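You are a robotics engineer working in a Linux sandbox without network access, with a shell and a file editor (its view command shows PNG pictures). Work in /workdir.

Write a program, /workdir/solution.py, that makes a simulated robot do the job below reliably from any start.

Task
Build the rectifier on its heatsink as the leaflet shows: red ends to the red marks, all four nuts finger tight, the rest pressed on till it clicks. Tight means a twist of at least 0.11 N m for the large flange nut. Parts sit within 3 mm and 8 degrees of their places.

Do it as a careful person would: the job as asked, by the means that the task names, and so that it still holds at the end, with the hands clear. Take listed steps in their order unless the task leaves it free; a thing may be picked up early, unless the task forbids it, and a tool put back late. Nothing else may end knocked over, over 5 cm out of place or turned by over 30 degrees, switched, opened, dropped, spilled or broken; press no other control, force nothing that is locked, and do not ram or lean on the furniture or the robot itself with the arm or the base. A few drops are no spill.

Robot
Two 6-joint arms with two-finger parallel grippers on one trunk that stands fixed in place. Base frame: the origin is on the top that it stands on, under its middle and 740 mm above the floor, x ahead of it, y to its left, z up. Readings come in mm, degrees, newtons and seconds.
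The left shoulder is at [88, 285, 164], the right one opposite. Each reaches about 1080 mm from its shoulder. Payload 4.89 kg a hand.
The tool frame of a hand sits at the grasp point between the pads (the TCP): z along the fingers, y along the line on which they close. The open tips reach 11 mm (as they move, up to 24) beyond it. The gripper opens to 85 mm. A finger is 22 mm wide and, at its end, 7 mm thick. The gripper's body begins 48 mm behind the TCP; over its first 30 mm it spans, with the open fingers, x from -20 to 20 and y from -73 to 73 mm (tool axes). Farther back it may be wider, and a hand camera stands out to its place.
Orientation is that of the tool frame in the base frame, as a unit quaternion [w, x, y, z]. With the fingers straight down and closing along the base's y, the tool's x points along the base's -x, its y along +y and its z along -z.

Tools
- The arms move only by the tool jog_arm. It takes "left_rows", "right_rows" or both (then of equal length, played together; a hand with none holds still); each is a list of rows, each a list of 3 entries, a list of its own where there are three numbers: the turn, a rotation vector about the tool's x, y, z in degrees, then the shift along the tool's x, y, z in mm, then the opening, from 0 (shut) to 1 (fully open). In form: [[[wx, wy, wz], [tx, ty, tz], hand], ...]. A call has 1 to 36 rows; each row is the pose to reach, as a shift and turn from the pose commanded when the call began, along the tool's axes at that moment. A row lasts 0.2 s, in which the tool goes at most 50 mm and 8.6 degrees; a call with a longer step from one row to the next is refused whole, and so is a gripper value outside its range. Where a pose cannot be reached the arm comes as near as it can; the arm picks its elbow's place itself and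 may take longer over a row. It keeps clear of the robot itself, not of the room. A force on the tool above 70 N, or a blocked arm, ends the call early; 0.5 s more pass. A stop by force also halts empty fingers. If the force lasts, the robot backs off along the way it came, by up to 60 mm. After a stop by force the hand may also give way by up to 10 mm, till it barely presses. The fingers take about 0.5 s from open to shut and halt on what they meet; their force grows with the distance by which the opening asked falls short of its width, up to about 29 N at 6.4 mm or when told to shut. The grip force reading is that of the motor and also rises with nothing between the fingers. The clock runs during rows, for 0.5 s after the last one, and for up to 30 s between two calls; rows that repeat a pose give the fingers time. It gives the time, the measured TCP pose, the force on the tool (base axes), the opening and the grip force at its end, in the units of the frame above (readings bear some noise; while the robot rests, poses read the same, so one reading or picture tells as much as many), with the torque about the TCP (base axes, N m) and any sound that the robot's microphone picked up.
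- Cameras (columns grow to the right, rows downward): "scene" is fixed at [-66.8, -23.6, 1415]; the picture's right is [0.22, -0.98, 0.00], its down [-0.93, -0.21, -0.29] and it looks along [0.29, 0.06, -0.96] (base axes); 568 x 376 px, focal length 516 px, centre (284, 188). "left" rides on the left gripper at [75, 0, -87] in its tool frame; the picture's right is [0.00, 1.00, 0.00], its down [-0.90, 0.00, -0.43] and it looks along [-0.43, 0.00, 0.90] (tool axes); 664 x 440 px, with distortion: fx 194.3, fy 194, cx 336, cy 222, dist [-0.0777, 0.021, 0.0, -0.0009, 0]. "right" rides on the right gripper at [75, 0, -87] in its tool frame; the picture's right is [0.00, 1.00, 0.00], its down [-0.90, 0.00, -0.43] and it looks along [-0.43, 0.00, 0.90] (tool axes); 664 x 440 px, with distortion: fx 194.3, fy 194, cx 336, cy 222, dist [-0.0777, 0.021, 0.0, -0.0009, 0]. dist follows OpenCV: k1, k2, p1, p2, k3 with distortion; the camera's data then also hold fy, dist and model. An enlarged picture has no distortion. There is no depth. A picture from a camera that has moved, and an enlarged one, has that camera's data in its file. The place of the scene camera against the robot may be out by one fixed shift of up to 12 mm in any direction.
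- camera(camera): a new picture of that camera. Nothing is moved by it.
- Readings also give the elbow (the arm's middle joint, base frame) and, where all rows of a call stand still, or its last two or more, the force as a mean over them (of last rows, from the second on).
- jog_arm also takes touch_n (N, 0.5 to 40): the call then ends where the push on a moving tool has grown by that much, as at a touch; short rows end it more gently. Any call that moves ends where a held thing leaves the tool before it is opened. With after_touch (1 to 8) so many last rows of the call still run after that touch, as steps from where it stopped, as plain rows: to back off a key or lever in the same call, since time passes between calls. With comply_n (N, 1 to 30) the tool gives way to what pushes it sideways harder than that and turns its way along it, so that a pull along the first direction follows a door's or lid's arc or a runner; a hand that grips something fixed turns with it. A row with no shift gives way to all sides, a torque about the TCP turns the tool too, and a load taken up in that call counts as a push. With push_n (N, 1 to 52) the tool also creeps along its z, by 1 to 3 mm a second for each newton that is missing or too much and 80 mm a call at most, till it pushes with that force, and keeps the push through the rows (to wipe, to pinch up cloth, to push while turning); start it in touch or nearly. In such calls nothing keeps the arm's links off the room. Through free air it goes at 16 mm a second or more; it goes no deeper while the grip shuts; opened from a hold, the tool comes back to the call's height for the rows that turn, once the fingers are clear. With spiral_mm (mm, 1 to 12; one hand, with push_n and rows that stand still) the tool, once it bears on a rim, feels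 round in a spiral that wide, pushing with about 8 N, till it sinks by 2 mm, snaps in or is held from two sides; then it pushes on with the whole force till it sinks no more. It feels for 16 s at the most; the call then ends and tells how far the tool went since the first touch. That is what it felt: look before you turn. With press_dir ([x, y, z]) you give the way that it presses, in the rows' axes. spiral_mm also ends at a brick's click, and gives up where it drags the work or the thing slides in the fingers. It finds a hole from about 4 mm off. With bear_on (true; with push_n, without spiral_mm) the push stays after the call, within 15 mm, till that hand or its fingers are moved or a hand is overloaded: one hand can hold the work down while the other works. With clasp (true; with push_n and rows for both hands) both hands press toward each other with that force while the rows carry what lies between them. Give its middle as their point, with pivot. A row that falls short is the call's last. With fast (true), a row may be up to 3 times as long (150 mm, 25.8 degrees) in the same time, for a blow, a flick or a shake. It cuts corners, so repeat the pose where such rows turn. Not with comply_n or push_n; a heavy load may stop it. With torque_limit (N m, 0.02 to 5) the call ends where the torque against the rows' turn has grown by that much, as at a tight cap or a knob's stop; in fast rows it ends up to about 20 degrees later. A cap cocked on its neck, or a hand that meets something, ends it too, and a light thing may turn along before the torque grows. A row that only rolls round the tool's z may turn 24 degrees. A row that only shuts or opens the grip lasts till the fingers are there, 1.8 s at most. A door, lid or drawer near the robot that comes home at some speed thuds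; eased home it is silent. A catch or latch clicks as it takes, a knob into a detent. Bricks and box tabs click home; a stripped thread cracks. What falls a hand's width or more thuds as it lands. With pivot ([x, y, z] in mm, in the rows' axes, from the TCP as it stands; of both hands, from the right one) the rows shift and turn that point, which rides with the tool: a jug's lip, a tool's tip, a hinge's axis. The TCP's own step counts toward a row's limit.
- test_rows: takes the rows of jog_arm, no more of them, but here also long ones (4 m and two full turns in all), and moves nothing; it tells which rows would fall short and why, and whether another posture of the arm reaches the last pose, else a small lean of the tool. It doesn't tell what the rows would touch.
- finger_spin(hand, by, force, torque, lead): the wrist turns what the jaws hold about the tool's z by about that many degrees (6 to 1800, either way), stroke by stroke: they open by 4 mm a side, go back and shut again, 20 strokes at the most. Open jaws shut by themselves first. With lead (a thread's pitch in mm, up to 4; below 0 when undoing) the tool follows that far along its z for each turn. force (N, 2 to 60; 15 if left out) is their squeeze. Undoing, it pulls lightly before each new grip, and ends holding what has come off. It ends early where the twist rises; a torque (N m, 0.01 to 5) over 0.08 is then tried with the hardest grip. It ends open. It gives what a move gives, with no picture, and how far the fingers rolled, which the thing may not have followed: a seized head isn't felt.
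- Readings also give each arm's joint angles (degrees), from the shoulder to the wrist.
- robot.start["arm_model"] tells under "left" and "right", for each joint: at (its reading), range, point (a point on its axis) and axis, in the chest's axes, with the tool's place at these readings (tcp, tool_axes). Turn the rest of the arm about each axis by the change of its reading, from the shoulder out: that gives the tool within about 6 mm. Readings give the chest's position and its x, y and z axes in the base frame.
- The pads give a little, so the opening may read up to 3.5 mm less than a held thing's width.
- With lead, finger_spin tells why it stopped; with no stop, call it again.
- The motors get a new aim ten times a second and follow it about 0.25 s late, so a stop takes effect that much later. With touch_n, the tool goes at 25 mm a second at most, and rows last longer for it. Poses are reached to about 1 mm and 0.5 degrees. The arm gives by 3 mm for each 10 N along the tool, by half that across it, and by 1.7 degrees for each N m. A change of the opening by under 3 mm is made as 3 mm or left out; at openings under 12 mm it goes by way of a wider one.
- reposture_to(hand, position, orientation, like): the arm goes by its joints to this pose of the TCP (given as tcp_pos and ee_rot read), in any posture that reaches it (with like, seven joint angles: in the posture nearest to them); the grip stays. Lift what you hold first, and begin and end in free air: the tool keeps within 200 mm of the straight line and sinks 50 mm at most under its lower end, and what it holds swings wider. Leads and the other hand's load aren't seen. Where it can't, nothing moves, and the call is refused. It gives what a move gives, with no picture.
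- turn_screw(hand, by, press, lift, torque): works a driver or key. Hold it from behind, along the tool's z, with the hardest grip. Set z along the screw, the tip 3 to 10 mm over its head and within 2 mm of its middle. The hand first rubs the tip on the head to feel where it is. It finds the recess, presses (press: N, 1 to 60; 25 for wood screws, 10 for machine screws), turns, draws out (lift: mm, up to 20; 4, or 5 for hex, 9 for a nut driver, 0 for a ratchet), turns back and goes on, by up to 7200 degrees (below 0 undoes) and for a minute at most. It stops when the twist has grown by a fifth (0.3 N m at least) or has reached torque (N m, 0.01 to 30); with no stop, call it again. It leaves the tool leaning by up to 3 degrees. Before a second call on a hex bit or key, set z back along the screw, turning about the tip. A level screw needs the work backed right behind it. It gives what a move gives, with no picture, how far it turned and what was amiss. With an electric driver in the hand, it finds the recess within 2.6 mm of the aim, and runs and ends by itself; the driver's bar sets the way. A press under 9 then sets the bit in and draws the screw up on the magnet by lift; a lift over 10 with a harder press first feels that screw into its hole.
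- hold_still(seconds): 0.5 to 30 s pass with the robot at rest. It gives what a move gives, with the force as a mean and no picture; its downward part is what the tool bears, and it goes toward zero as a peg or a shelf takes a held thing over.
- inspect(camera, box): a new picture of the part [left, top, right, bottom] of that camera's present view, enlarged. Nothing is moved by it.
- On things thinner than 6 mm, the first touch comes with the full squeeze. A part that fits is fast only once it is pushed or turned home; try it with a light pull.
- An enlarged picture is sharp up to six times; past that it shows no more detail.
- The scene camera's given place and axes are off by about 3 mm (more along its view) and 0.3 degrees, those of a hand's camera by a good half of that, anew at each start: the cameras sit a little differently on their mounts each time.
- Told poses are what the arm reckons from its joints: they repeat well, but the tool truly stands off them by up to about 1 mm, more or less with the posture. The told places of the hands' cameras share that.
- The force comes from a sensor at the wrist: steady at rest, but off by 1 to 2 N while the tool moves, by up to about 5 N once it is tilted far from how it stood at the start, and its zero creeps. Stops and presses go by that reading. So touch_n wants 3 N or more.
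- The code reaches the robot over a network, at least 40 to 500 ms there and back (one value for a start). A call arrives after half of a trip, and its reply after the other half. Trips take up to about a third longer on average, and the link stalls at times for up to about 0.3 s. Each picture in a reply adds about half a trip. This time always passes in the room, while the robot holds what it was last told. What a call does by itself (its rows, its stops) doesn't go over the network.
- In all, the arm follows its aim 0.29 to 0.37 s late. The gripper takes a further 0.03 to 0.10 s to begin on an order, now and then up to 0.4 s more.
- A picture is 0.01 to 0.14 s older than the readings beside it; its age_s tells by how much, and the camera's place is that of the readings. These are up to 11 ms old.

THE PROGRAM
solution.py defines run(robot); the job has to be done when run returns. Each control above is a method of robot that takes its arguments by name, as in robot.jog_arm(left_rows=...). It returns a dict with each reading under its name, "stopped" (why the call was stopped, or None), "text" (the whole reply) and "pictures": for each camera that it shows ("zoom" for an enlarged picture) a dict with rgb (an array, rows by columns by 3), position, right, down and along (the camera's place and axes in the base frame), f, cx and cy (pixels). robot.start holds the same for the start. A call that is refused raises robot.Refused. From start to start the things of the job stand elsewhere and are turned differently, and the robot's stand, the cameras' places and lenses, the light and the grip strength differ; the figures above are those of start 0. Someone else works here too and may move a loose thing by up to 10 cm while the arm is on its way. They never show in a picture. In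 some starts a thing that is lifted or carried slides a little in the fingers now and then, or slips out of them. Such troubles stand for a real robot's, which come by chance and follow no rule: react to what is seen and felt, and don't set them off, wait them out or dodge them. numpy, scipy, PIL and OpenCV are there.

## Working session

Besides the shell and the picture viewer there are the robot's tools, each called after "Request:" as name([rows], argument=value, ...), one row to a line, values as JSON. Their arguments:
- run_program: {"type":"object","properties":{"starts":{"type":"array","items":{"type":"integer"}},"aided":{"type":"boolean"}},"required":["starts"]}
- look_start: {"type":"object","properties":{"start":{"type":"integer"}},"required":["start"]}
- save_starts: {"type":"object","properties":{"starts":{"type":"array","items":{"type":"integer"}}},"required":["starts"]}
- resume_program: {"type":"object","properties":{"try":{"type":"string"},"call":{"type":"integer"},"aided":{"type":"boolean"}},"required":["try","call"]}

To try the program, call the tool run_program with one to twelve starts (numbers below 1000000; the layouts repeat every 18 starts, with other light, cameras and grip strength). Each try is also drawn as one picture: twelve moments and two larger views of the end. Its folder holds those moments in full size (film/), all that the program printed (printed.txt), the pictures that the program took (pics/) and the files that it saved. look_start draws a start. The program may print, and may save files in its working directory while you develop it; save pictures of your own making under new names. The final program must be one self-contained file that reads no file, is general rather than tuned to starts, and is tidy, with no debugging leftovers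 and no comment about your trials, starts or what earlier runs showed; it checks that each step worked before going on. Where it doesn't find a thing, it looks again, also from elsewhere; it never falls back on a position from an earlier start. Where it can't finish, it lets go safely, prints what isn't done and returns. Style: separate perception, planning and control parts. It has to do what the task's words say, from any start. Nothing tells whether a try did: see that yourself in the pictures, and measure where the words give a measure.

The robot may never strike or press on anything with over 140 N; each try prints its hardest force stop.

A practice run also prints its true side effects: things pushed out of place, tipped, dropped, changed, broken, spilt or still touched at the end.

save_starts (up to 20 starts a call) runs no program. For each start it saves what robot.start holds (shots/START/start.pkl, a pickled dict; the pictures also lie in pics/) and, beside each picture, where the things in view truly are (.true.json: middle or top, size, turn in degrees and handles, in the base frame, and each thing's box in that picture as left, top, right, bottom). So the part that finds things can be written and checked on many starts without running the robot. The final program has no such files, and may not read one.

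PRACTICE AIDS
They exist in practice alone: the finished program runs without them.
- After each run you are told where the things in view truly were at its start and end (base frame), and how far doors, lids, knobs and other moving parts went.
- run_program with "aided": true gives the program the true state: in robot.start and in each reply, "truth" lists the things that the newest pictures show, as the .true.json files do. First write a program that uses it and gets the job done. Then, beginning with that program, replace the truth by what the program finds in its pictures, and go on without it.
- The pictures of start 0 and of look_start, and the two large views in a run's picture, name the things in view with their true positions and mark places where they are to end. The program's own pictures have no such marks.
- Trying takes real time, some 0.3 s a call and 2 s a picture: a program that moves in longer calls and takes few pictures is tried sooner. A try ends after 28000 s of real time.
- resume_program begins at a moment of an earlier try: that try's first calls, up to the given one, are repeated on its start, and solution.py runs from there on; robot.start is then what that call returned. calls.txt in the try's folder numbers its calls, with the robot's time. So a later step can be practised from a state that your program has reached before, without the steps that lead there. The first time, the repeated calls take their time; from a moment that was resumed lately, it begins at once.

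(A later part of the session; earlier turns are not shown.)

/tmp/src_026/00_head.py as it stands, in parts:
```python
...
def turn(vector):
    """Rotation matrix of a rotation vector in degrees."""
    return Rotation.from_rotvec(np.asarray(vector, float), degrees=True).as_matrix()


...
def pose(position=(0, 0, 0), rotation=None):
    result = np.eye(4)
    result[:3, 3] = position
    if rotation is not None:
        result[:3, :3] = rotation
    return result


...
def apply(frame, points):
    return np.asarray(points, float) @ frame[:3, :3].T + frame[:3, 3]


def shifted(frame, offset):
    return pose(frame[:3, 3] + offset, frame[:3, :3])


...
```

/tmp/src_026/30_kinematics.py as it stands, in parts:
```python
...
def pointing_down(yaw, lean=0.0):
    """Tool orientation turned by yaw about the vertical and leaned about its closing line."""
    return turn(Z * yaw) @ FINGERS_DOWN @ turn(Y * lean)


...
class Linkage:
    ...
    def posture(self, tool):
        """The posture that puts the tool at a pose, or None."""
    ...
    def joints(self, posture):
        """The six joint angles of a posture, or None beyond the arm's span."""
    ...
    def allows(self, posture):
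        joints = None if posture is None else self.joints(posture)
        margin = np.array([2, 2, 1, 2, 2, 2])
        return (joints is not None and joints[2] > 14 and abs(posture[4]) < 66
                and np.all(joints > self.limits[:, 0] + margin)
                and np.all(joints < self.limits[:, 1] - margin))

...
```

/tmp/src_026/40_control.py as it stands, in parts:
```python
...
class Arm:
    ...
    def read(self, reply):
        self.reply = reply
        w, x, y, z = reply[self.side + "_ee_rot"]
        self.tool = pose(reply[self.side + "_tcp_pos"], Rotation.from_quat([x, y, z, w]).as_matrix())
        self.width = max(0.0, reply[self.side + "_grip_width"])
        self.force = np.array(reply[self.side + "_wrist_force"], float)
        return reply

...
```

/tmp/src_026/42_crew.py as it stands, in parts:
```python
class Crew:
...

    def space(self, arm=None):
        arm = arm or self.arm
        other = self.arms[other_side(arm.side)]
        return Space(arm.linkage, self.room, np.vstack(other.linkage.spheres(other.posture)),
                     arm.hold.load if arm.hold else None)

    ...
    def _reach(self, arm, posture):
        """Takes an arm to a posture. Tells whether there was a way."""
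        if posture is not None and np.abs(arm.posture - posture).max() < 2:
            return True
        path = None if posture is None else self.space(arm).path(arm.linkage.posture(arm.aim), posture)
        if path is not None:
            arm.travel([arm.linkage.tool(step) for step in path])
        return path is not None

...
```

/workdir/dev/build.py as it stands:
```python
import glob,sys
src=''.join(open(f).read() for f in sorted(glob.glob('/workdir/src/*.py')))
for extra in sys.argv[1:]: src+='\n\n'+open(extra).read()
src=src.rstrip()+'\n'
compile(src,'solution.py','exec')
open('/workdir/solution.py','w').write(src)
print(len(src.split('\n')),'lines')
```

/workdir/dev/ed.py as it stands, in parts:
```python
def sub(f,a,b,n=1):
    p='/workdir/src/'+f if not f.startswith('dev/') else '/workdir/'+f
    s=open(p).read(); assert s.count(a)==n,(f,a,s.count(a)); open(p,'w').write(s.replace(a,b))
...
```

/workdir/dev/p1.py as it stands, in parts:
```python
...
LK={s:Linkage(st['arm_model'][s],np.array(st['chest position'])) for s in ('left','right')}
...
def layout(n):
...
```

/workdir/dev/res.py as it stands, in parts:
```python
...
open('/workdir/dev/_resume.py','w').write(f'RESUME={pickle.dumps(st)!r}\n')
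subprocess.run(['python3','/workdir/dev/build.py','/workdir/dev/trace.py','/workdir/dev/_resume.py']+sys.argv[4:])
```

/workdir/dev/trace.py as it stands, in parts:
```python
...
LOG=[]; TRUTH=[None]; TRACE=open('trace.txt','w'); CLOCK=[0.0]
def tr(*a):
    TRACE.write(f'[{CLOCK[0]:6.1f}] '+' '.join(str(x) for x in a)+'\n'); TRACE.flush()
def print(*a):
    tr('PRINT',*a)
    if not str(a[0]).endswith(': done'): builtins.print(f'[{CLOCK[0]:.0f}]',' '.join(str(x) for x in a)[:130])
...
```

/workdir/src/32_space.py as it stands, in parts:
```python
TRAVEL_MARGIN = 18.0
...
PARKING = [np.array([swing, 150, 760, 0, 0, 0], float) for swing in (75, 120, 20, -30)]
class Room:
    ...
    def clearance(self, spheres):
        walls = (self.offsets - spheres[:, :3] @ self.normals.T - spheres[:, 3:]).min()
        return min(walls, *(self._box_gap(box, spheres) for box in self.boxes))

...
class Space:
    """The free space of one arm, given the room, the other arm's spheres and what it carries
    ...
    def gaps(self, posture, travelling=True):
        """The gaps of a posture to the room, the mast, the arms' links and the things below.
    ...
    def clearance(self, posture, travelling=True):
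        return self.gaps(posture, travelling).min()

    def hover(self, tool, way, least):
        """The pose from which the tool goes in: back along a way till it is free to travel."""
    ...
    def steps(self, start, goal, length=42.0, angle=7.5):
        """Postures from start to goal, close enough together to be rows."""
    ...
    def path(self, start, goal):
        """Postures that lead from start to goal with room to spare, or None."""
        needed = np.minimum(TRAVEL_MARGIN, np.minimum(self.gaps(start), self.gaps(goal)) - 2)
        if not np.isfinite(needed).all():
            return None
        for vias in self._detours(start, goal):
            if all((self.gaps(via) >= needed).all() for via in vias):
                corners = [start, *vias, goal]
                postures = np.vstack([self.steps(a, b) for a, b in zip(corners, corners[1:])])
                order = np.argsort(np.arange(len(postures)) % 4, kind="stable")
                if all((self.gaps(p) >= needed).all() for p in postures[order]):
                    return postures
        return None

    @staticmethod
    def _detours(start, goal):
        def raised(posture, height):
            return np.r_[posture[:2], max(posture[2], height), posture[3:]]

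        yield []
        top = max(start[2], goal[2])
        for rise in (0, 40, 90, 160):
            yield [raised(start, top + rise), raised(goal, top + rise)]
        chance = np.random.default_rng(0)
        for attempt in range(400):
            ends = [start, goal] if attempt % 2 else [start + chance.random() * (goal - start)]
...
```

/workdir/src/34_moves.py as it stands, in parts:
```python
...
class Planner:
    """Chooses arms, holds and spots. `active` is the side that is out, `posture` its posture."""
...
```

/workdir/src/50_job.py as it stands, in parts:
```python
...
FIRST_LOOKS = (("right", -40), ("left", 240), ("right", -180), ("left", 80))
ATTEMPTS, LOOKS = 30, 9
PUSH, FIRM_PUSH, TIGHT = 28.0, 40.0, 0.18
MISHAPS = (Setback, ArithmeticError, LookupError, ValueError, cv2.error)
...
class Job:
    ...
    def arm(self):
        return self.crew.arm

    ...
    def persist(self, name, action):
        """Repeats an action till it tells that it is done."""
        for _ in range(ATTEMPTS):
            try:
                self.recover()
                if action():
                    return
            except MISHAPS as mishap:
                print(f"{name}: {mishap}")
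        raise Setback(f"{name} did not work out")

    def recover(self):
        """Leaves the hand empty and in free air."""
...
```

```bash
cd /workdir; cat src/28_bench.py; cat src/00_head.py; cat dev/p1.py
```

```text
class Bench:
    """What is known of the work place: the heatsink, the leaflet, the loose things, how many
    steps are done, and how often each cell of the bench has been looked at."""

    def __init__(self, heatsink):
        self.origin = self.heatsink = heatsink
        self.leaflet_finder, self.leaflet = LeafletFinder(heatsink), None
        self.loose, self.refuted, self.lost, self.done = [], [], {}, 0
        self.mishaps, self.stirred = [], False
        x, y = np.meshgrid(np.arange(-600, 521, 20.0), np.arange(-360, 401, 20.0))
        outside = (np.abs(x) > 112) | (np.abs(y) > 82)
        self.cells = apply(heatsink, np.c_[x[outside], y[outside], np.full(outside.sum(), -HEATSINK_TOP)])
        self.odds = np.where((np.abs(x + 10) < 450) & (y > -300) & (y < 240), 1.0, 0.05)[outside]
        self.looks = np.zeros(len(self.cells))

    @property
    def outline(self):
        """The part of the bench that belongs to this job."""
        return apply(self.origin, np.c_[oblong(1260, 790, -115, 25), np.full(4, -HEATSINK_TOP)])

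    def place(self, step):
        return self.heatsink @ step.place

    def fitted(self):
        return [(step.kind.shape, self.place(step)) for step in STEPS[:self.done]]

    def fitted_nuts(self):
        return [(shape, where) for shape, where in self.fitted() if shape is NUT.shape]

    def cover(self):
        """The work as something that hides what lies behind it, but not what lies on it."""
        return [(assembly_shape(self.done), shifted(self.heatsink, -Z * 3))]

    def overlap(self, shape, where):
        """How deep a shape at a pose would reach into the bench or what stays on it."""
        return -min(apply(where, shape.hull)[:, 2].min(),
                    *(shape_gap(shape, where, other, there, 1.0) for other, there in self.fixtures()))

    def fixtures(self):
        """The things that stay where they are, as (shape, pose)."""
        leaflet = [] if self.leaflet is None else [(LEAFLET, self.leaflet)]
        return [(HEATSINK_BODY, self.heatsink), *self.fitted(), *leaflet]

    def left(self, kind):
        """How many things of a kind are still loose."""
        return kind.count - sum(step.kind is kind for step in STEPS[:self.done])

    def known(self, kind):
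        """The likeliest finds of a kind, no more than there can be."""
        things = sorted((thing for thing in self.loose if thing.kind is kind), key=lambda t: -t.quality)
        return things[:self.left(kind)]

    def obstacles(self, but=None):
        return self.fixtures() + [(kind.shape, thing.pose) for kind in KINDS
                                  for thing in self.known(kind) if thing is not but]

    def add(self, thing):
        """Takes in a find, unless a better one stands in the same spot."""
        thing.quality -= 0.1 * sum(kind is thing.kind and np.linalg.norm(spot - thing.middle) < 15
                                   for kind, spot in self.refuted)
        rivals = [other for other in self.loose if np.linalg.norm((other.middle - thing.middle)[:2])
                  < (0.4 * thing.kind.shape.radius + 8 if other.kind.colour == thing.kind.colour else 9)
                  and (other.kind is LINK_REST) == (thing.kind is LINK_REST)]
        if all(thing.quality > other.quality - 0.03 for other in rivals):
            self.loose = [other for other in self.loose if other not in rivals] + [thing]

    def remove(self, thing):
        """A thing has left its spot, so what it hid has not been seen."""
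        self.loose = [other for other in self.loose if other is not thing]
        under = apply(inverse(thing.pose), self.cells) - thing.kind.shape.middle
        self.looks[(np.abs(under) < (thing.kind.shape.high - thing.kind.shape.low) / 2 + 12).all(1)] = 0

    def suspect(self, spot, radius):
        """Something may have turned up near a spot."""
        near = np.linalg.norm(self.cells[:, :2] - spot[:2], axis=1) < radius
        self.looks[near], self.stirred = -1, True

    def refute(self, thing):
        """A thing is not as it was seen: it may lie nearby, and a like find counts for less."""
        self.remove(thing)
        self.refuted.append((thing.kind, thing.middle))
        self.suspect(thing.middle, 130)

    def lose(self, kind, spot):
        """A part has got away near a spot, and may lie any way up."""
        self.lost[kind] = spot * (1, 1, 0)
        self.suspect(spot, 150)

    def mishaps_near(self, side, tool):
        """How often an arm has already failed at about this pose."""
        return sum(side == other and max(np.divide(gap(tool, there), (12, 12))) < 1
                   for other, there in self.mishaps)

    def wanted(self):
        """How much is to be gained from a look at each cell."""
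        return self.odds * 0.12 ** self.looks


"""Builds the welder's rectifier on its heatsink, in the order of the leaflet.

Lengths are in mm, angles in degrees, poses are 4 x 4 matrices in the base frame.
The file has five parts: shapes, perception, planning, control and the job itself.
"""
import contextlib
import copy
import functools
import itertools
import math
import re

import cv2
import numpy as np
from scipy.spatial import ConvexHull
from scipy.spatial.distance import cdist
from scipy.spatial.transform import Rotation

X, Y, Z = np.eye(3)


class Setback(Exception):
    """A step did not work out; the job may try it again. The weight tells how much that speaks
    against the pose of the arm: with 1 another pose is better, with 2 this one is of no use."""

    def __init__(self, message, weight=0):
        super().__init__(message)
        self.weight = weight


def unit(v):
    v = np.asarray(v, float)
    return v / np.linalg.norm(v, axis=-1, keepdims=True)


def turn(vector):
    """Rotation matrix of a rotation vector in degrees."""
    return Rotation.from_rotvec(np.asarray(vector, float), degrees=True).as_matrix()


def turn_vector(matrix):
    return Rotation.from_matrix(matrix[:3, :3]).as_rotvec(degrees=True)


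def pose(position=(0, 0, 0), rotation=None):
    result = np.eye(4)
    result[:3, 3] = position
    if rotation is not None:
        result[:3, :3] = rotation
    return result


def inverse(frame):
    return pose(-frame[:3, :3].T @ frame[:3, 3], frame[:3, :3].T)


def apply(frame, points):
    return np.asarray(points, float) @ frame[:3, :3].T + frame[:3, 3]


def shifted(frame, offset):
    return pose(frame[:3, 3] + offset, frame[:3, :3])


def angle_between(a, b):
    return math.degrees(math.acos(np.clip(unit(a) @ unit(b), -1, 1)))


def wrap(angle, period=360.0):
    return (angle + period / 2) % period - period / 2


def heading(vector):
    return math.degrees(math.atan2(vector[1], vector[0]))


def gap(a, b):
    """Distance and angle between two poses."""
    return (np.linalg.norm(a[:3, 3] - b[:3, 3]),
            np.linalg.norm(turn_vector(a[:3, :3].T @ b[:3, :3])))


"""offline planning over the layouts with true poses"""
exec(open('/workdir/dev/lib.py').read())
st=pickle.load(open('/workdir/shots/0/start.pkl','rb'))
LK={s:Linkage(st['arm_model'][s],np.array(st['chest position'])) for s in ('left','right')}
def spheres(PP): return np.vstack([MAST]+[np.vstack(LK[s].spheres(LK[s].posture(p.tool))[:3]) for s,p in zip(('right','left'),PP)])
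import os
def layout(n):
    f=f'/workdir/dev/cache_{n}.pkl'
    if not os.path.exists(f):
        PP=plans(36+n); F=[Finder(p,spheres(PP)) for p in PP]; H=max([x for x in [f.heatsink() for f in F] if x],key=lambda x:x.count*x.share).pose
        b=Bench(H)
        for x in F: b.leaflet_finder.add(x)
        b.leaflet=b.leaflet_finder.best()
        for p in PP:
            x=Finder(p,spheres(PP),b.fixtures()); x.keep_to(b.outline)
            for t in x.parts(): b.add(t)
        for k in KINDS:
            for t in truth(n):
                if t['name']==k.name and len(b.known(k))<k.count and all(np.linalg.norm(o.middle[:2]-t['centre'][:2])>25 for o in b.known(k)):
                    print('   from truth',k.name,t['centre']); b.loose.append(Thing(k,true_pose(t,k),0.7))
        pickle.dump((H,b.leaflet,[(t.kind.name,t.pose,t.quality) for t in b.loose]),open(f,'wb'))
    H,L,things=pickle.load(open(f,'rb')); b=Bench(H); b.leaflet=L; b.looks[:]=1
    b.loose=[Thing(kind_of(k),p,q) for k,p,q in things]
    return b
def simulate(b,verbose=True):
    active,posture='right',LK['right'].posture(pose((275,-60,390),pointing_down(0))); out=[]; ok=True
    for step in STEPS:
        for attempt in range(5):
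            t0=time.time(); P=Planner(b,LK,active,posture); known=b.known(step.kind)
            if not known: out.append(step.name+' UNKNOWN'); break
            thing=known[0]; m=P.direct(thing,step) or P.relay(thing,step); tag=''
            if m is None: thing,m=P.clear_away(thing); tag='CLEAR '
            if m is None: out.append(f'{step.name} NO PLAN {known[0].middle.round()} {time.time()-t0:.0f}s'); b.loose.remove(known[0]); ok=False; break
            lk=LK[m.side]; e=Space(lk,P.room,P.parked[m.side,m.parking]); l=Space(lk,P.room,P.parked[m.side,m.parking],m.hold.load)
            G=thing.pose@m.hold.tool; E=m.goal@m.hold.tool
            start=posture if m.side==active else PARKING[0]; flags=''
            if m.side!=active and Space(LK[active],P.room,P.parked[active,0]).path(posture,PARKING[m.parking]) is None: flags+=' NOPARK'
            if e.path(start,lk.posture(e.hover(G,-G[:3,2],60))) is None: flags+=' NOPATH1'
            if l.path(lk.posture(l.hover(G,Z,40)),lk.posture(l.hover(E,Z,40))) is None: flags+=' NOPATH2'
            ok&=not flags
            active,posture=m.side,lk.posture(e.hover(E,-E[:3,2],60))
            lean=angle_between(G[:3,2],-Z); dt=time.time()-t0; gi=step.kind.grips.index(m.hold.grip) if thing.kind is step.kind else 0
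            out.append(f"{tag}{step.name.split()[-1][:3]}:{m.side[0]}{m.cost:.0f}"+(f'g{gi}' if gi and not step.kind.round else '')+(f'p{m.parking}' if m.parking else '')+(f'L{lean:.0f}' if lean>3 else '')+('' if m.final else f'>relay{thing.middle[:2].round()}{m.goal[:2,3].round()}')+(f'({dt:.0f}s)' if dt>2 else '')+flags)
            b.loose.remove(thing)
            if m.final: break
            b.loose.append(Thing(thing.kind,m.goal,0.95))
        else: ok=False
        b.done+=1
    return ok,' '.join(out)
if __name__=='__main__':
    for n in [int(a) for a in sys.argv[1:]] or range(18):
        print(n,*simulate(layout(n)),flush=True)
```

```bash
cd /workdir; cat > dev/p8.py <<'E'
"""can the arm get away after backing out of random tilted poses?"""
__name__='x'; exec(open('/workdir/dev/p1.py').read())
rng=np.random.default_rng(int(sys.argv[1])); bad=0; n=0; t0=time.time()
while n<int(sys.argv[2]) and time.time()-t0<250:
    b=layout(int(rng.integers(18))); side=rng.choice(['left','right']); lk=LK[side]
    P=Planner(b,LK,side,PARKING[0]); S=Space(lk,P.room,P.parked[side,0])
    spot=apply(b.heatsink,np.r_[rng.uniform((-400,-200),(400,150)),-10])
    T=pose(spot,turn(turn(Z*rng.uniform(0,360))@X*rng.uniform(0,50))@pointing_down(rng.uniform(-180,180)))
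    h=S.hover(T,Z,40); p=lk.posture(h)
    if S.clearance(p,False)<0 or S.path(PARKING[0],p) is None: continue
    n+=1
    out=S.hover(shifted(h,Z*20),-T[:3,2],0); q=lk.posture(out)
    if q is None or S.path(q,PARKING[0]) is None:
        bad+=1; print(side,spot.round(),q if q is None else (q.round(),lk.joints(q),S.gaps(q).round()))
print(bad,'of',n)
E
python3 dev/p8.py 0 400 & python3 dev/p8.py 1 400; wait
```

```text
right [438. 380.  33.] (array([ 59., 792., 184.,   3.,   9., 114.]), array([ 58.56,  71.22,  11.85,  80.29,  99.28, 113.6 ]), array([-inf, -inf, -inf, -inf, -inf]))
1 of 400
0 of 400
```

```bash
cd /workdir; cat dev/ed.py; python3 - <<'E'
exec(open('/workdir/dev/ed.py').read())
sub('32_space.py','''        """Postures that lead from start to goal with room to spare, or None."""
        needed = np.minimum(TRAVEL_MARGIN, np.minimum(self.gaps(start), self.gaps(goal)) - 2)
        if not np.isfinite(needed).all():
            return None
        for vias in self._detours(start, goal):
            if all((self.gaps(via) >= needed).all() for via in vias):
                corners = [start, *vias, goal]
                postures = np.vstack([self.steps(a, b) for a, b in zip(corners, corners[1:])])
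                order = np.argsort(np.arange(len(postures)) % 4, kind="stable")
                if all((self.gaps(p) >= needed).all() for p in postures[order]):
                    return postures
        return None
''','''        """Postures that lead from start to goal with room to spare, or None."""
        lead_in = self._lead_in(start)
        start = lead_in[-1]
        at_ends = np.minimum(self.gaps(start), self.gaps(goal)) - 2
        if not np.isfinite(at_ends).all():
            return None
        for margin in (TRAVEL_MARGIN, TRAVEL_MARGIN / 3):
            needed = np.minimum(margin, at_ends)
            for vias in self._detours(start, goal):
                if all((self.gaps(via) >= needed).all() for via in vias):
                    corners = [start, *vias, goal]
                    postures = np.vstack([self.steps(a, b) for a, b in zip(corners, corners[1:])])
                    order = np.argsort(np.arange(len(postures)) % 4, kind="stable")
                    if all((self.gaps(p) >= needed).all() for p in postures[order]):
                        return [*lead_in[1:], *postures]
        return None

    def _lead_in(self, posture):
        """A posture and, where it is at the end of the arm's range, small steps back into that."""
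        easy, postures = np.array([posture[0], 450, max(posture[2], 450), 0, 0, 0]), [posture]
        while len(postures) < 8 and not self.linkage.allows(postures[-1]):
            postures.append(postures[-1] + 0.025 * (easy - posture))
        return postures
''')
sub('42_crew.py','''        if posture is not None and np.abs(arm.posture - posture).max() < 2:
            return True
        path = None if posture is None else self.space(arm).path(arm.linkage.posture(arm.aim), posture)
''','''        if posture is not None and np.abs(arm.posture - posture).max() < 2:
            return True
        path = None if posture is None else self.space(arm).path(arm.linkage.posture(arm.aim), posture)
''')
sub('42_crew.py','''    def space(self, arm=None):''','''    @property
    def clock(self):
        return max(arm.reply["clock"] for arm in self.arms.values())

    def space(self, arm=None):''')
sub('50_job.py','ATTEMPTS, LOOKS = 30, 9','ATTEMPTS, LOOKS, PATIENCE = 30, 9, 900.0')
sub('50_job.py','''        """Repeats an action till it tells that it is done."""
        for _ in range(ATTEMPTS):
            try:
                self.recover()
                if action():
                    return
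            except MISHAPS as mishap:
                print(f"{name}: {mishap}")
''','''        """Repeats an action till it tells that it is done, but not for ever."""
        deadline = self.crew.clock + PATIENCE
        for _ in range(ATTEMPTS):
            try:
                self.recover()
                if action():
                    return
            except MISHAPS as mishap:
                print(f"{name}: {mishap}")
            if self.crew.clock > deadline:
                break
''')
E
python3 dev/p8.py 0 400 & python3 dev/p1.py 0 4 5 7 16 13 9; wait
```

```text
def sub(f,a,b,n=1):
    p='/workdir/src/'+f if not f.startswith('dev/') else '/workdir/'+f
    s=open(p).read(); assert s.count(a)==n,(f,a,s.count(a)); open(p,'w').write(s.replace(a,b))
def between(f,a,b,new):
    p='/workdir/src/'+f if not f.startswith('dev/') else '/workdir/'+f
    s=open(p).read(); assert s.count(a)==1,(f,a,s.count(a)); i=s.index(a); j=s.index(b,i+1) if b else len(s)
    open(p,'w').write(s[:i]+new+s[j:])
0 True mod:r13g2L15>relay[186. 390.][315. 305.](2s) mod:r1 mod:r1 cap:l2 swi:l0 lin:l2L5 lin:l1 1:l0 2:l0 3:l0 4:l0 boo:l1g1 sen:l1g1
4 True mod:r1 mod:r13g2L15>relay[189. 409.][338. -55.] mod:r1 cap:r1 swi:r0 lin:l2 lin:l0 1:l0 2:l0 3:l0 4:l0 boo:l0 sen:l1
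5 True mod:r1 mod:r4g1 cap:r1 swi:r0 lin:r1g1 lin:r10>relay[439. 287.][ 367. -165.] lin:l8L45 1:l0 2:l0 3:l7L15>relay[91. 67.][336. -96.](2s) 3:l0 4:l0 boo:l1 sen:l1g1
7 True mod:r13g1L15>relay[198. 422.][ 357. -115.] mod:r1 mod:r1 cap:r1 swi:r8L15>relay[103. -45.][337.  45.] swi:r0 lin:r1 lin:r1 1:r1 2:l2 3:l0 4:r2 boo:r1 sen:r1
16 True mod:r11g1L15>relay[187. 357.][395. -56.] mod:r1 mod:r2g1 cap:r1 swi:r0 lin:r22g1L35>relay[297. 298.][416. -76.](4s) lin:r1 lin:l4 1:l1 2:l0 3:l0 4:l0 boo:l7g1 sen:l1g1
13 True mod:r0 mod:r0 cap:r0 swi:r0 lin:r0 lin:r1 1:l2 2:l0 3:l0 4:l0 boo:l1 sen:l0
0 of 400
9 True mod:l21g1L45>relay[125. 532.][346.  14.] mod:l1 mod:l2g1 cap:r2 swi:r0 lin:r8L15>relay[241. 461.][346.  74.] lin:r0 lin:l16L30>relay[453. 601.][346.  14.] lin:l2 1:r2 2:r0 3:l10 4:l0 boo:l1 sen:r9L15>relay[ 98. 282.][346.  14.] sen:r0
```

```bash
cd /workdir; python3 - <<'E'
exec(open('/workdir/dev/ed.py').read())
sub('dev/trace.py','''def tr(*a):
''','''T0=[time.time()]
class Watchdog(Exception): pass
def tr(*a):
    if time.time()-T0[0]>3000: T0[0]+=600; raise Watchdog('real time is up')
''')
E
cp -r src /tmp/src_029; python3 dev/build.py dev/trace.py
```

```text
2812 lines
```

Request:
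run_program(starts=[108,112,113,115,117,120,121,123,124,116,119,125])

```text
start 108: the program ran to its end; ended at 1130 s after 325 calls; force stops 0; side effects: none; picture: runs/029_start108/film.png
truly, at the start (base frame, mm): red sleeved link middle [389.0, 455.0, 32.0], turned 129.0 degrees; black sleeved link middle [451.0, 250.0, 21.0], turned 94.0 degrees; diode module middle [186.0, 390.0, 18.0], turned -138.0 degrees; large flange nut middle [376.0, -82.0, 6.0], turned 52.0 degrees; large flange nut middle [113.0, 136.0, 6.0], turned 118.0 degrees; diode module middle [154.0, 227.0, 18.0], turned 63.0 degrees; large flange nut middle [409.0, -212.0, 6.0], turned 65.0 degrees; large flange nut middle [422.0, 71.0, 6.0], turned 23.0 degrees; terminal boot middle [243.0, -121.0, 14.0], turned -146.0 degrees; current sensor middle [211.0, -71.0, 9.0], turned 59.0 degrees; thermal switch middle [364.0, -161.0, 10.0], turned 39.0 degrees; snubber capacitor middle [121.0, -246.0, 13.0], turned -53.0 degrees; leaflet middle [623.0, 157.0, 133.0], turned -91.0 degrees; link rest middle [442.0, 376.0, 7.0], turned -101.0 degrees; finned heatsink middle [315.0, 125.0, 33.0], turned -90.0 degrees
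truly, at the end (base frame, mm): red sleeved link middle [294.0, 107.0, 93.0], turned -90.0 degrees; black sleeved link middle [335.0, 144.0, 93.0], turned 90.0 degrees; diode module middle [315.0, 161.0, 64.0], turned -90.0 degrees; large flange nut middle [335.0, 161.0, 81.0], turned -174.0 degrees; large flange nut middle [295.0, 161.0, 81.0], turned -78.0 degrees; diode module middle [315.0, 89.0, 64.0], turned -90.0 degrees; large flange nut middle [335.0, 89.0, 81.0], turned -144.0 degrees; large flange nut middle [295.0, 89.0, 81.0], turned 127.0 degrees; terminal boot middle [294.0, 41.0, 104.0], turned -90.0 degrees; current sensor middle [335.0, 211.0, 99.0], turned 89.0 degrees; thermal switch middle [350.0, 47.0, 56.0], turned 101.0 degrees; snubber capacitor middle [279.0, 203.0, 59.0], turned -90.0 degrees
[126] second diode module: the spot for the part is not free

start 112: the program ran to its end; ended at 1152 s after 365 calls; force stops 0; side effects: none; picture: runs/029_start112/film.png
truly, at the start (base frame, mm): red sleeved link middle [267.0, 536.0, 21.0], turned -7.0 degrees; black sleeved link middle [456.0, 261.0, 21.0], turned 71.0 degrees; diode module middle [188.0, 409.0, 18.0], turned -130.0 degrees; large flange nut middle [254.0, 27.0, 6.0], turned -47.0 degrees; large flange nut middle [416.0, 68.0, 6.0], turned -144.0 degrees; diode module middle [145.0, 187.0, 18.0], turned 89.0 degrees; large flange nut middle [418.0, 351.0, 6.0], turned 178.0 degrees; large flange nut middle [343.0, 39.0, 6.0], turned -23.0 degrees; terminal boot middle [407.0, 2.0, 14.0], turned 162.0 degrees; current sensor middle [209.0, -109.0, 9.0], turned -125.0 degrees; thermal switch middle [462.0, 92.0, 10.0], turned -50.0 degrees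; snubber capacitor middle [170.0, 89.0, 13.0], turned -20.0 degrees; finned heatsink middle [315.0, 225.0, 33.0], turned -90.0 degrees; link rest middle [410.0, 460.0, 7.0], turned -90.0 degrees; leaflet middle [629.0, 225.0, 133.0], turned -90.0 degrees
truly, at the end (base frame, mm): red sleeved link middle [295.0, 206.0, 93.0], turned -89.0 degrees; black sleeved link middle [335.0, 244.0, 93.0], turned 90.0 degrees; diode module middle [315.0, 261.0, 64.0], turned -90.0 degrees; large flange nut middle [295.0, 261.0, 81.0], turned -178.0 degrees; large flange nut middle [295.0, 189.0, 81.0], turned -25.0 degrees; diode module middle [315.0, 189.0, 64.0], turned -90.0 degrees; large flange nut middle [335.0, 189.0, 81.0], turned -145.0 degrees; large flange nut middle [335.0, 261.0, 81.0], turned 154.0 degrees; terminal boot middle [296.0, 140.0, 104.0], turned 90.0 degrees; current sensor middle [335.0, 310.0, 99.0], turned -90.0 degrees; thermal switch middle [350.0, 147.0, 56.0], turned -47.0 degrees; snubber capacitor middle [279.0, 303.0, 59.0], turned -90.0 degrees
[103] second diode module: the right arm fell short of its pose
[109] second diode module: the right arm fell short of its pose
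[147] second diode module: the part has left the fingers
[1065] terminal boot: the part has left the fingers

start 113: the program ran to its end; ended at 1043 s after 328 calls; force stops 0; side effects: none; picture: runs/029_start113/film.png
truly, at the start (base frame, mm): red sleeved link middle [150.0, 120.0, 21.0], turned -88.0 degrees; black sleeved link middle [438.0, 288.0, 11.0], turned 8.0 degrees; diode module middle [229.0, 417.0, 18.0], turned 25.0 degrees; large flange nut middle [481.0, -36.0, 6.0], turned 81.0 degrees; diode module middle [177.0, 282.0, 18.0], turned 18.0 degrees; large flange nut middle [242.0, -9.0, 6.0], turned -146.0 degrees; large flange nut middle [483.0, 128.0, 6.0], turned -61.0 degrees; terminal boot middle [278.0, -99.0, 14.0], turned 88.0 degrees; current sensor middle [376.0, -50.0, 9.0], turned 31.0 degrees; thermal switch middle [278.0, -262.0, 10.0], turned -71.0 degrees; snubber capacitor middle [141.0, -63.0, 13.0], turned 171.0 degrees; leaflet middle [629.0, 125.0, 133.0], turned -90.0 degrees; link rest middle [417.0, 380.0, 7.0], turned -103.0 degrees; finned heatsink middle [315.0, 125.0, 33.0], turned -90.0 degrees
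truly, at the end (base frame, mm): red sleeved link middle [295.0, 107.0, 93.0], turned -90.0 degrees; black sleeved link middle [335.0, 142.0, 93.0], turned 90.0 degrees; diode module middle [315.0, 161.0, 64.0], turned -90.0 degrees; large flange nut middle [335.0, 161.0, 81.0], turned -122.0 degrees; diode module middle [315.0, 89.0, 64.0], turned -90.0 degrees; large flange nut middle [295.0, 89.0, 81.0], turned 67.0 degrees; terminal boot middle [295.0, 40.0, 104.0], turned 90.0 degrees; current sensor middle [335.0, 209.0, 99.0], turned 90.0 degrees; snubber capacitor middle [279.0, 203.0, 59.0], turned 90.0 degrees

start 115: the program ran to its end; ended at 1076 s after 340 calls; force stops 0; side effects: none; picture: runs/029_start115/film.png
truly, at the start (base frame, mm): red sleeved link middle [52.0, 139.0, 21.0], turned 97.0 degrees; black sleeved link middle [313.0, 421.0, 21.0], turned -65.0 degrees; diode module middle [357.0, 148.0, 18.0], turned -126.0 degrees; diode module middle [198.0, 422.0, 18.0], turned 159.0 degrees; terminal boot middle [202.0, -168.0, 14.0], turned -94.0 degrees; current sensor middle [368.0, -11.0, 9.0], turned -6.0 degrees; snubber capacitor middle [255.0, -186.0, 13.0], turned -59.0 degrees; leaflet middle [529.0, 25.0, 133.0], turned -90.0 degrees; link rest middle [263.0, 289.0, 7.0], turned -77.0 degrees
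truly, at the end (base frame, mm): red sleeved link middle [195.0, 6.0, 93.0], turned -90.0 degrees; black sleeved link middle [235.0, 43.0, 93.0], turned 90.0 degrees; diode module middle [215.0, -11.0, 64.0], turned -90.0 degrees; diode module middle [215.0, 61.0, 64.0], turned -90.0 degrees; large flange nut middle [235.0, 61.0, 81.0], turned -55.0 degrees; terminal boot middle [195.0, -60.0, 104.0], turned -90.0 degrees; current sensor middle [234.0, 110.0, 99.0], turned -90.0 degrees; snubber capacitor middle [179.0, 103.0, 59.0], turned 90.0 degrees
[217] thermal switch: the part has left the fingers

start 117: the program ran to its end; ended at 1224 s after 421 calls; force stops 0; side effects: none; picture: runs/029_start117/film.png
truly, at the start (base frame, mm): red sleeved link middle [240.0, 461.0, 30.0], turned 4.0 degrees; black sleeved link middle [454.0, 605.0, 21.0], turned -175.0 degrees; diode module middle [312.0, 630.0, 18.0], turned 74.0 degrees; large flange nut middle [393.0, 358.0, 6.0], turned -109.0 degrees; diode module middle [123.0, 535.0, 18.0], turned 90.0 degrees; large flange nut middle [202.0, -65.0, 6.0], turned 23.0 degrees; terminal boot middle [399.0, 280.0, 14.0], turned 64.0 degrees; current sensor middle [98.0, 282.0, 9.0], turned -95.0 degrees; thermal switch middle [183.0, 111.0, 10.0], turned -168.0 degrees; snubber capacitor middle [252.0, 81.0, 13.0], turned 177.0 degrees; leaflet middle [576.0, 343.0, 133.0], turned -91.0 degrees; finned heatsink middle [265.0, 275.0, 33.0], turned -90.0 degrees
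truly, at the end (base frame, mm): red sleeved link middle [245.0, 256.0, 93.0], turned -90.0 degrees; black sleeved link middle [285.0, 292.0, 93.0], turned 90.0 degrees; diode module middle [265.0, 239.0, 64.0], turned -90.0 degrees; large flange nut middle [245.0, 238.0, 81.0], turned -58.0 degrees; diode module middle [265.0, 311.0, 64.0], turned -90.0 degrees; terminal boot middle [246.0, 190.0, 104.0], turned -90.0 degrees; current sensor middle [285.0, 359.0, 99.0], turned -90.0 degrees; snubber capacitor middle [229.0, 353.0, 59.0], turned -90.0 degrees
[260] red link: the part has left the fingers
[941] nut 4: the large flange nut has slid in the fingers

start 120: the program ran to its end; ended at 1003 s after 347 calls; force stops 0; side effects: none; picture: runs/029_start120/film.png
truly, at the start (base frame, mm): red sleeved link middle [470.0, 91.0, 28.0], turned 107.0 degrees; black sleeved link middle [232.0, 358.0, 29.0], turned -2.0 degrees; diode module middle [415.0, 492.0, 18.0], turned 11.0 degrees; large flange nut middle [333.0, -51.0, 6.0], turned 174.0 degrees; diode module middle [126.0, 122.0, 18.0], turned 29.0 degrees; large flange nut middle [373.0, -113.0, 6.0], turned 55.0 degrees; terminal boot middle [237.0, -132.0, 14.0], turned -156.0 degrees; current sensor middle [162.0, -78.0, 9.0], turned -72.0 degrees; thermal switch middle [382.0, -16.0, 10.0], turned 38.0 degrees; snubber capacitor middle [180.0, 36.0, 13.0], turned 51.0 degrees; leaflet middle [622.0, 106.0, 133.0], turned -90.0 degrees; link rest middle [333.0, 316.0, 7.0], turned -87.0 degrees; vent grille middle [415.0, -500.0, 8.0], turned -87.0 degrees
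truly, at the end (base frame, mm): red sleeved link middle [295.0, 106.0, 93.0], turned -90.0 degrees; black sleeved link middle [335.0, 143.0, 93.0], turned 90.0 degrees; diode module middle [315.0, 89.0, 64.0], turned -90.0 degrees; diode module middle [315.0, 161.0, 64.0], turned -90.0 degrees; large flange nut middle [295.0, 89.0, 81.0], turned 155.0 degrees; terminal boot middle [295.0, 39.0, 104.0], turned -90.0 degrees; current sensor middle [334.0, 210.0, 99.0], turned -89.0 degrees; thermal switch middle [350.0, 47.0, 56.0], turned 99.0 degrees; snubber capacitor middle [279.0, 203.0, 59.0], turned 90.0 degrees

start 121: the program ran to its end; ended at 942 s after 291 calls; force stops 0; side effects: none; picture: runs/029_start121/film.png
truly, at the start (base frame, mm): red sleeved link middle [334.0, 334.0, 21.0], turned -17.0 degrees; black sleeved link middle [448.0, 23.0, 21.0], turned -86.0 degrees; diode module middle [155.0, 139.0, 18.0], turned -58.0 degrees; large flange nut middle [242.0, -364.0, 6.0], turned -98.0 degrees; large flange nut middle [27.0, -224.0, 6.0], turned -169.0 degrees; diode module middle [97.0, -118.0, 18.0], turned -35.0 degrees; large flange nut middle [400.0, 9.0, 6.0], turned 9.0 degrees; large flange nut middle [439.0, -215.0, 6.0], turned 118.0 degrees; terminal boot middle [275.0, -201.0, 14.0], turned -137.0 degrees; current sensor middle [411.0, -301.0, 9.0], turned 90.0 degrees; thermal switch middle [434.0, -135.0, 10.0], turned -130.0 degrees; snubber capacitor middle [367.0, -173.0, 13.0], turned -3.0 degrees; leaflet middle [579.0, -25.0, 133.0], turned -90.0 degrees; link rest middle [360.0, 210.0, 7.0], turned -90.0 degrees; finned heatsink middle [265.0, -25.0, 33.0], turned -90.0 degrees; vent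 grille middle [365.0, -650.0, 8.0], turned -87.0 degrees
truly, at the end (base frame, mm): red sleeved link middle [245.0, -44.0, 93.0], turned -90.0 degrees; black sleeved link middle [284.0, -7.0, 93.0], turned 90.0 degrees; diode module middle [265.0, -61.0, 64.0], turned -90.0 degrees; large flange nut middle [285.0, -61.0, 81.0], turned 66.0 degrees; large flange nut middle [245.0, 11.0, 81.0], turned -24.0 degrees; diode module middle [265.0, 11.0, 64.0], turned -90.0 degrees; large flange nut middle [285.0, 11.0, 81.0], turned -174.0 degrees; large flange nut middle [245.0, -61.0, 81.0], turned -143.0 degrees; terminal boot middle [245.0, -110.0, 104.0], turned -90.0 degrees; current sensor middle [284.0, 59.0, 99.0], turned 90.0 degrees; thermal switch middle [300.0, -103.0, 56.0], turned -130.0 degrees; snubber capacitor middle [229.0, 53.0, 59.0], turned 90.0 degrees

start 123: the program ran to its end; ended at 1070 s after 354 calls; force stops 0; side effects: none; picture: runs/029_start123/film.png
truly, at the start (base frame, mm): red sleeved link middle [408.0, 175.0, 21.0], turned -131.0 degrees; black sleeved link middle [429.0, 412.0, 21.0], turned -97.0 degrees; large flange nut middle [349.0, -179.0, 6.0], turned 116.0 degrees; terminal boot middle [341.0, -45.0, 14.0], turned -26.0 degrees; current sensor middle [93.0, -86.0, 9.0], turned 180.0 degrees; thermal switch middle [393.0, -41.0, 10.0], turned 120.0 degrees; snubber capacitor middle [117.0, 147.0, 13.0], turned -72.0 degrees; leaflet middle [579.0, 175.0, 133.0], turned -90.0 degrees; link rest middle [359.0, 360.0, 7.0], turned -85.0 degrees; vent grille middle [365.0, -450.0, 8.0], turned -87.0 degrees; amp meter middle [280.0, -400.0, 12.0], turned -96.0 degrees
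truly, at the end (base frame, mm): red sleeved link middle [246.0, 157.0, 93.0], turned -90.0 degrees; black sleeved link middle [285.0, 193.0, 93.0], turned 90.0 degrees; diode module middle [265.0, 139.0, 64.0], turned -90.0 degrees; large flange nut middle [285.0, 211.0, 81.0], turned -114.0 degrees; large flange nut middle [245.0, 139.0, 81.0], turned -172.0 degrees; diode module middle [265.0, 211.0, 64.0], turned -90.0 degrees; large flange nut middle [245.0, 211.0, 81.0], turned -173.0 degrees; large flange nut middle [285.0, 139.0, 81.0], turned 68.0 degrees; terminal boot middle [246.0, 90.0, 104.0], turned -90.0 degrees; current sensor middle [286.0, 259.0, 99.0], turned 89.0 degrees; thermal switch middle [300.0, 97.0, 56.0], turned 122.0 degrees; snubber capacitor middle [229.0, 253.0, 59.0], turned -90.0 degrees
[204] red link: it does not go over the studs
[270] black link: the part has left the fingers

start 124: the program ran to its end; ended at 1258 s after 805 calls; force stops 0; side effects: none; picture: runs/029_start124/film.png
truly, at the start (base frame, mm): red sleeved link middle [296.0, 297.0, 41.0], turned -55.0 degrees; black sleeved link middle [510.0, 441.0, 21.0], turned -93.0 degrees; diode module middle [439.0, 156.0, 18.0], turned 10.0 degrees; large flange nut middle [379.0, -193.0, 6.0], turned 44.0 degrees; large flange nut middle [208.0, -186.0, 6.0], turned -105.0 degrees; large flange nut middle [176.0, -28.0, 6.0], turned 25.0 degrees; large flange nut middle [177.0, -260.0, 6.0], turned -165.0 degrees; terminal boot middle [104.0, 59.0, 14.0], turned 163.0 degrees; current sensor middle [289.0, -68.0, 9.0], turned -122.0 degrees; thermal switch middle [470.0, -144.0, 10.0], turned -68.0 degrees; snubber capacitor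 middle [444.0, 60.0, 13.0], turned -134.0 degrees; leaflet middle [620.0, 137.0, 133.0], turned -93.0 degrees; link rest middle [291.0, 335.0, 7.0], turned -91.0 degrees; finned heatsink middle [315.0, 125.0, 33.0], turned -90.0 degrees
truly, at the end (base frame, mm): red sleeved link middle [296.0, 297.0, 41.0], turned -55.0 degrees; black sleeved link middle [510.0, 441.0, 21.0], turned -93.0 degrees; diode module middle [315.0, 89.0, 64.0], turned -90.0 degrees; large flange nut middle [379.0, -193.0, 6.0], turned 44.0 degrees; large flange nut middle [208.0, -186.0, 6.0], turned -105.0 degrees; diode module middle [315.0, 161.0, 64.0], turned -90.0 degrees; large flange nut middle [176.0, -28.0, 6.0], turned 25.0 degrees; large flange nut middle [177.0, -260.0, 6.0], turned -165.0 degrees; terminal boot middle [104.0, 59.0, 14.0], turned 163.0 degrees; current sensor middle [289.0, -68.0, 9.0], turned -122.0 degrees; thermal switch middle [350.0, 47.0, 56.0], turned -38.0 degrees; snubber capacitor middle [279.0, 203.0, 59.0], turned -90.0 degrees
[326] red link: no way to take the red sleeved link
[460] red link: no red sleeved link is in sight
[564] red link: no red sleeved link is in sight
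[680] red link: no way to take the red sleeved link
[779] red link: no red sleeved link is in sight
[850] red link: no red sleeved link is in sight
[917] red link: no red sleeved link is in sight
[983] red link: no red sleeved link is in sight
[1050] red link: no red sleeved link is in sight
[1117] red link: no red sleeved link is in sight
[1183] red link: no red sleeved link is in sight
[1250] red link: no red sleeved link is in sight
[1250] Giving up (red link did not work out). Not done: red link, black link, nut 1, nut 2, nut 3, nut 4, terminal boot, current sensor.

start 116: the program ran to its end; ended at 1045 s after 338 calls; force stops 0; side effects: none; picture: runs/029_start116/film.png
truly, at the start (base frame, mm): red sleeved link middle [244.0, 656.0, 21.0], turned -38.0 degrees; black sleeved link middle [496.0, 630.0, 21.0], turned 1.0 degrees; diode module middle [446.0, 298.0, 18.0], turned 78.0 degrees; large flange nut middle [270.0, 517.0, 6.0], turned -16.0 degrees; large flange nut middle [117.0, 100.0, 6.0], turned 70.0 degrees; diode module middle [442.0, 431.0, 18.0], turned -167.0 degrees; large flange nut middle [275.0, 11.0, 6.0], turned 25.0 degrees; large flange nut middle [300.0, 114.0, 6.0], turned -128.0 degrees; terminal boot middle [411.0, 182.0, 14.0], turned -178.0 degrees; current sensor middle [126.0, 303.0, 9.0], turned -126.0 degrees; thermal switch middle [324.0, -32.0, 10.0], turned 83.0 degrees; snubber capacitor middle [438.0, 117.0, 13.0], turned -165.0 degrees; link rest middle [410.0, 560.0, 7.0], turned -90.0 degrees; finned heatsink middle [315.0, 325.0, 33.0], turned -90.0 degrees; leaflet middle [617.0, 304.0, 133.0], turned -89.0 degrees; amp meter middle [330.0, -250.0, 12.0], turned -96.0 degrees
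truly, at the end (base frame, mm): red sleeved link middle [295.0, 306.0, 93.0], turned -90.0 degrees; black sleeved link middle [335.0, 343.0, 93.0], turned 90.0 degrees; diode module middle [315.0, 361.0, 64.0], turned -90.0 degrees; large flange nut middle [335.0, 288.0, 81.0], turned 93.0 degrees; large flange nut middle [335.0, 360.0, 81.0], turned -70.0 degrees; diode module middle [315.0, 289.0, 64.0], turned -90.0 degrees; large flange nut middle [295.0, 361.0, 81.0], turned -144.0 degrees; large flange nut middle [295.0, 289.0, 81.0], turned 7.0 degrees; terminal boot middle [295.0, 240.0, 104.0], turned 90.0 degrees; current sensor middle [335.0, 409.0, 99.0], turned -91.0 degrees; thermal switch middle [350.0, 247.0, 56.0], turned 50.0 degrees; snubber capacitor middle [279.0, 403.0, 59.0], turned -90.0 degrees

start 119: the program ran to its end; ended at 1029 s after 299 calls; force stops 0; side effects: none; picture: runs/029_start119/film.png
truly, at the start (base frame, mm): red sleeved link middle [262.0, 223.0, 21.0], turned 165.0 degrees; black sleeved link middle [520.0, 236.0, 21.0], turned 124.0 degrees; large flange nut middle [374.0, -233.0, 6.0], turned 84.0 degrees; large flange nut middle [425.0, -92.0, 6.0], turned 115.0 degrees; diode module middle [228.0, 106.0, 18.0], turned 60.0 degrees; large flange nut middle [431.0, -247.0, 6.0], turned -36.0 degrees; large flange nut middle [206.0, -313.0, 6.0], turned -5.0 degrees; terminal boot middle [267.0, -335.0, 14.0], turned 177.0 degrees; current sensor middle [432.0, -3.0, 9.0], turned -82.0 degrees; thermal switch middle [390.0, -281.0, 10.0], turned -163.0 degrees; snubber capacitor middle [477.0, -220.0, 13.0], turned 165.0 degrees; link rest middle [410.0, 160.0, 7.0], turned -90.0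 degrees; leaflet middle [629.0, -75.0, 133.0], turned -90.0 degrees; finned heatsink middle [315.0, -75.0, 33.0], turned -90.0 degrees
truly, at the end (base frame, mm): red sleeved link middle [294.0, -93.0, 93.0], turned -90.0 degrees; black sleeved link middle [335.0, -57.0, 93.0], turned 90.0 degrees; diode module middle [315.0, -111.0, 64.0], turned -90.0 degrees; large flange nut middle [295.0, -39.0, 81.0], turned -57.0 degrees; large flange nut middle [335.0, -39.0, 81.0], turned -88.0 degrees; diode module middle [315.0, -39.0, 64.0], turned -90.0 degrees; large flange nut middle [295.0, -111.0, 81.0], turned 124.0 degrees; large flange nut middle [335.0, -111.0, 81.0], turned 153.0 degrees; terminal boot middle [294.0, -160.0, 104.0], turned 90.0 degrees; current sensor middle [335.0, 10.0, 99.0], turned 89.0 degrees; thermal switch middle [350.0, -153.0, 56.0], turned -133.0 degrees; snubber capacitor middle [279.0, 3.0, 59.0], turned -90.0 degrees

start 125: the program ran to its end; ended at 1031 s after 295 calls; force stops 0; side effects: none; picture: runs/029_start125/film.png
truly, at the start (base frame, mm): red sleeved link middle [332.0, 278.0, 35.0], turned -94.0 degrees; black sleeved link middle [366.0, 433.0, 21.0], turned -17.0 degrees; diode module middle [233.0, 247.0, 18.0], turned -75.0 degrees; large flange nut middle [124.0, 126.0, 6.0], turned 3.0 degrees; large flange nut middle [249.0, -98.0, 6.0], turned 159.0 degrees; diode module middle [223.0, 409.0, 18.0], turned -28.0 degrees; large flange nut middle [324.0, -303.0, 6.0], turned -82.0 degrees; large flange nut middle [315.0, -106.0, 6.0], turned 176.0 degrees; terminal boot middle [158.0, -232.0, 14.0], turned 130.0 degrees; current sensor middle [357.0, -163.0, 9.0],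 turned 37.0 degrees; thermal switch middle [412.0, 111.0, 10.0], turned -106.0 degrees; snubber capacitor middle [156.0, -148.0, 13.0], turned -27.0 degrees; leaflet middle [560.0, 133.0, 133.0], turned -85.0 degrees; link rest middle [359.0, 274.0, 7.0], turned -94.0 degrees; finned heatsink middle [265.0, 75.0, 33.0], turned -90.0 degrees
truly, at the end (base frame, mm): red sleeved link middle [245.0, 56.0, 93.0], turned -90.0 degrees; black sleeved link middle [285.0, 93.0, 93.0], turned 90.0 degrees; diode module middle [265.0, 39.0, 64.0], turned -90.0 degrees; large flange nut middle [285.0, 38.0, 81.0], turned -59.0 degrees; diode module middle [265.0, 111.0, 64.0], turned -90.0 degrees; large flange nut middle [285.0, 110.0, 81.0], turned 99.0 degrees; large flange nut middle [245.0, 111.0, 81.0], turned -25.0 degrees; terminal boot middle [245.0, -11.0, 104.0], turned 90.0 degrees; current sensor middle [285.0, 160.0, 99.0], turned 90.0 degrees; thermal switch middle [300.0, -3.0, 56.0], turned -105.0 degrees; snubber capacitor middle [229.0, 153.0, 59.0], turned 90.0 degrees
```

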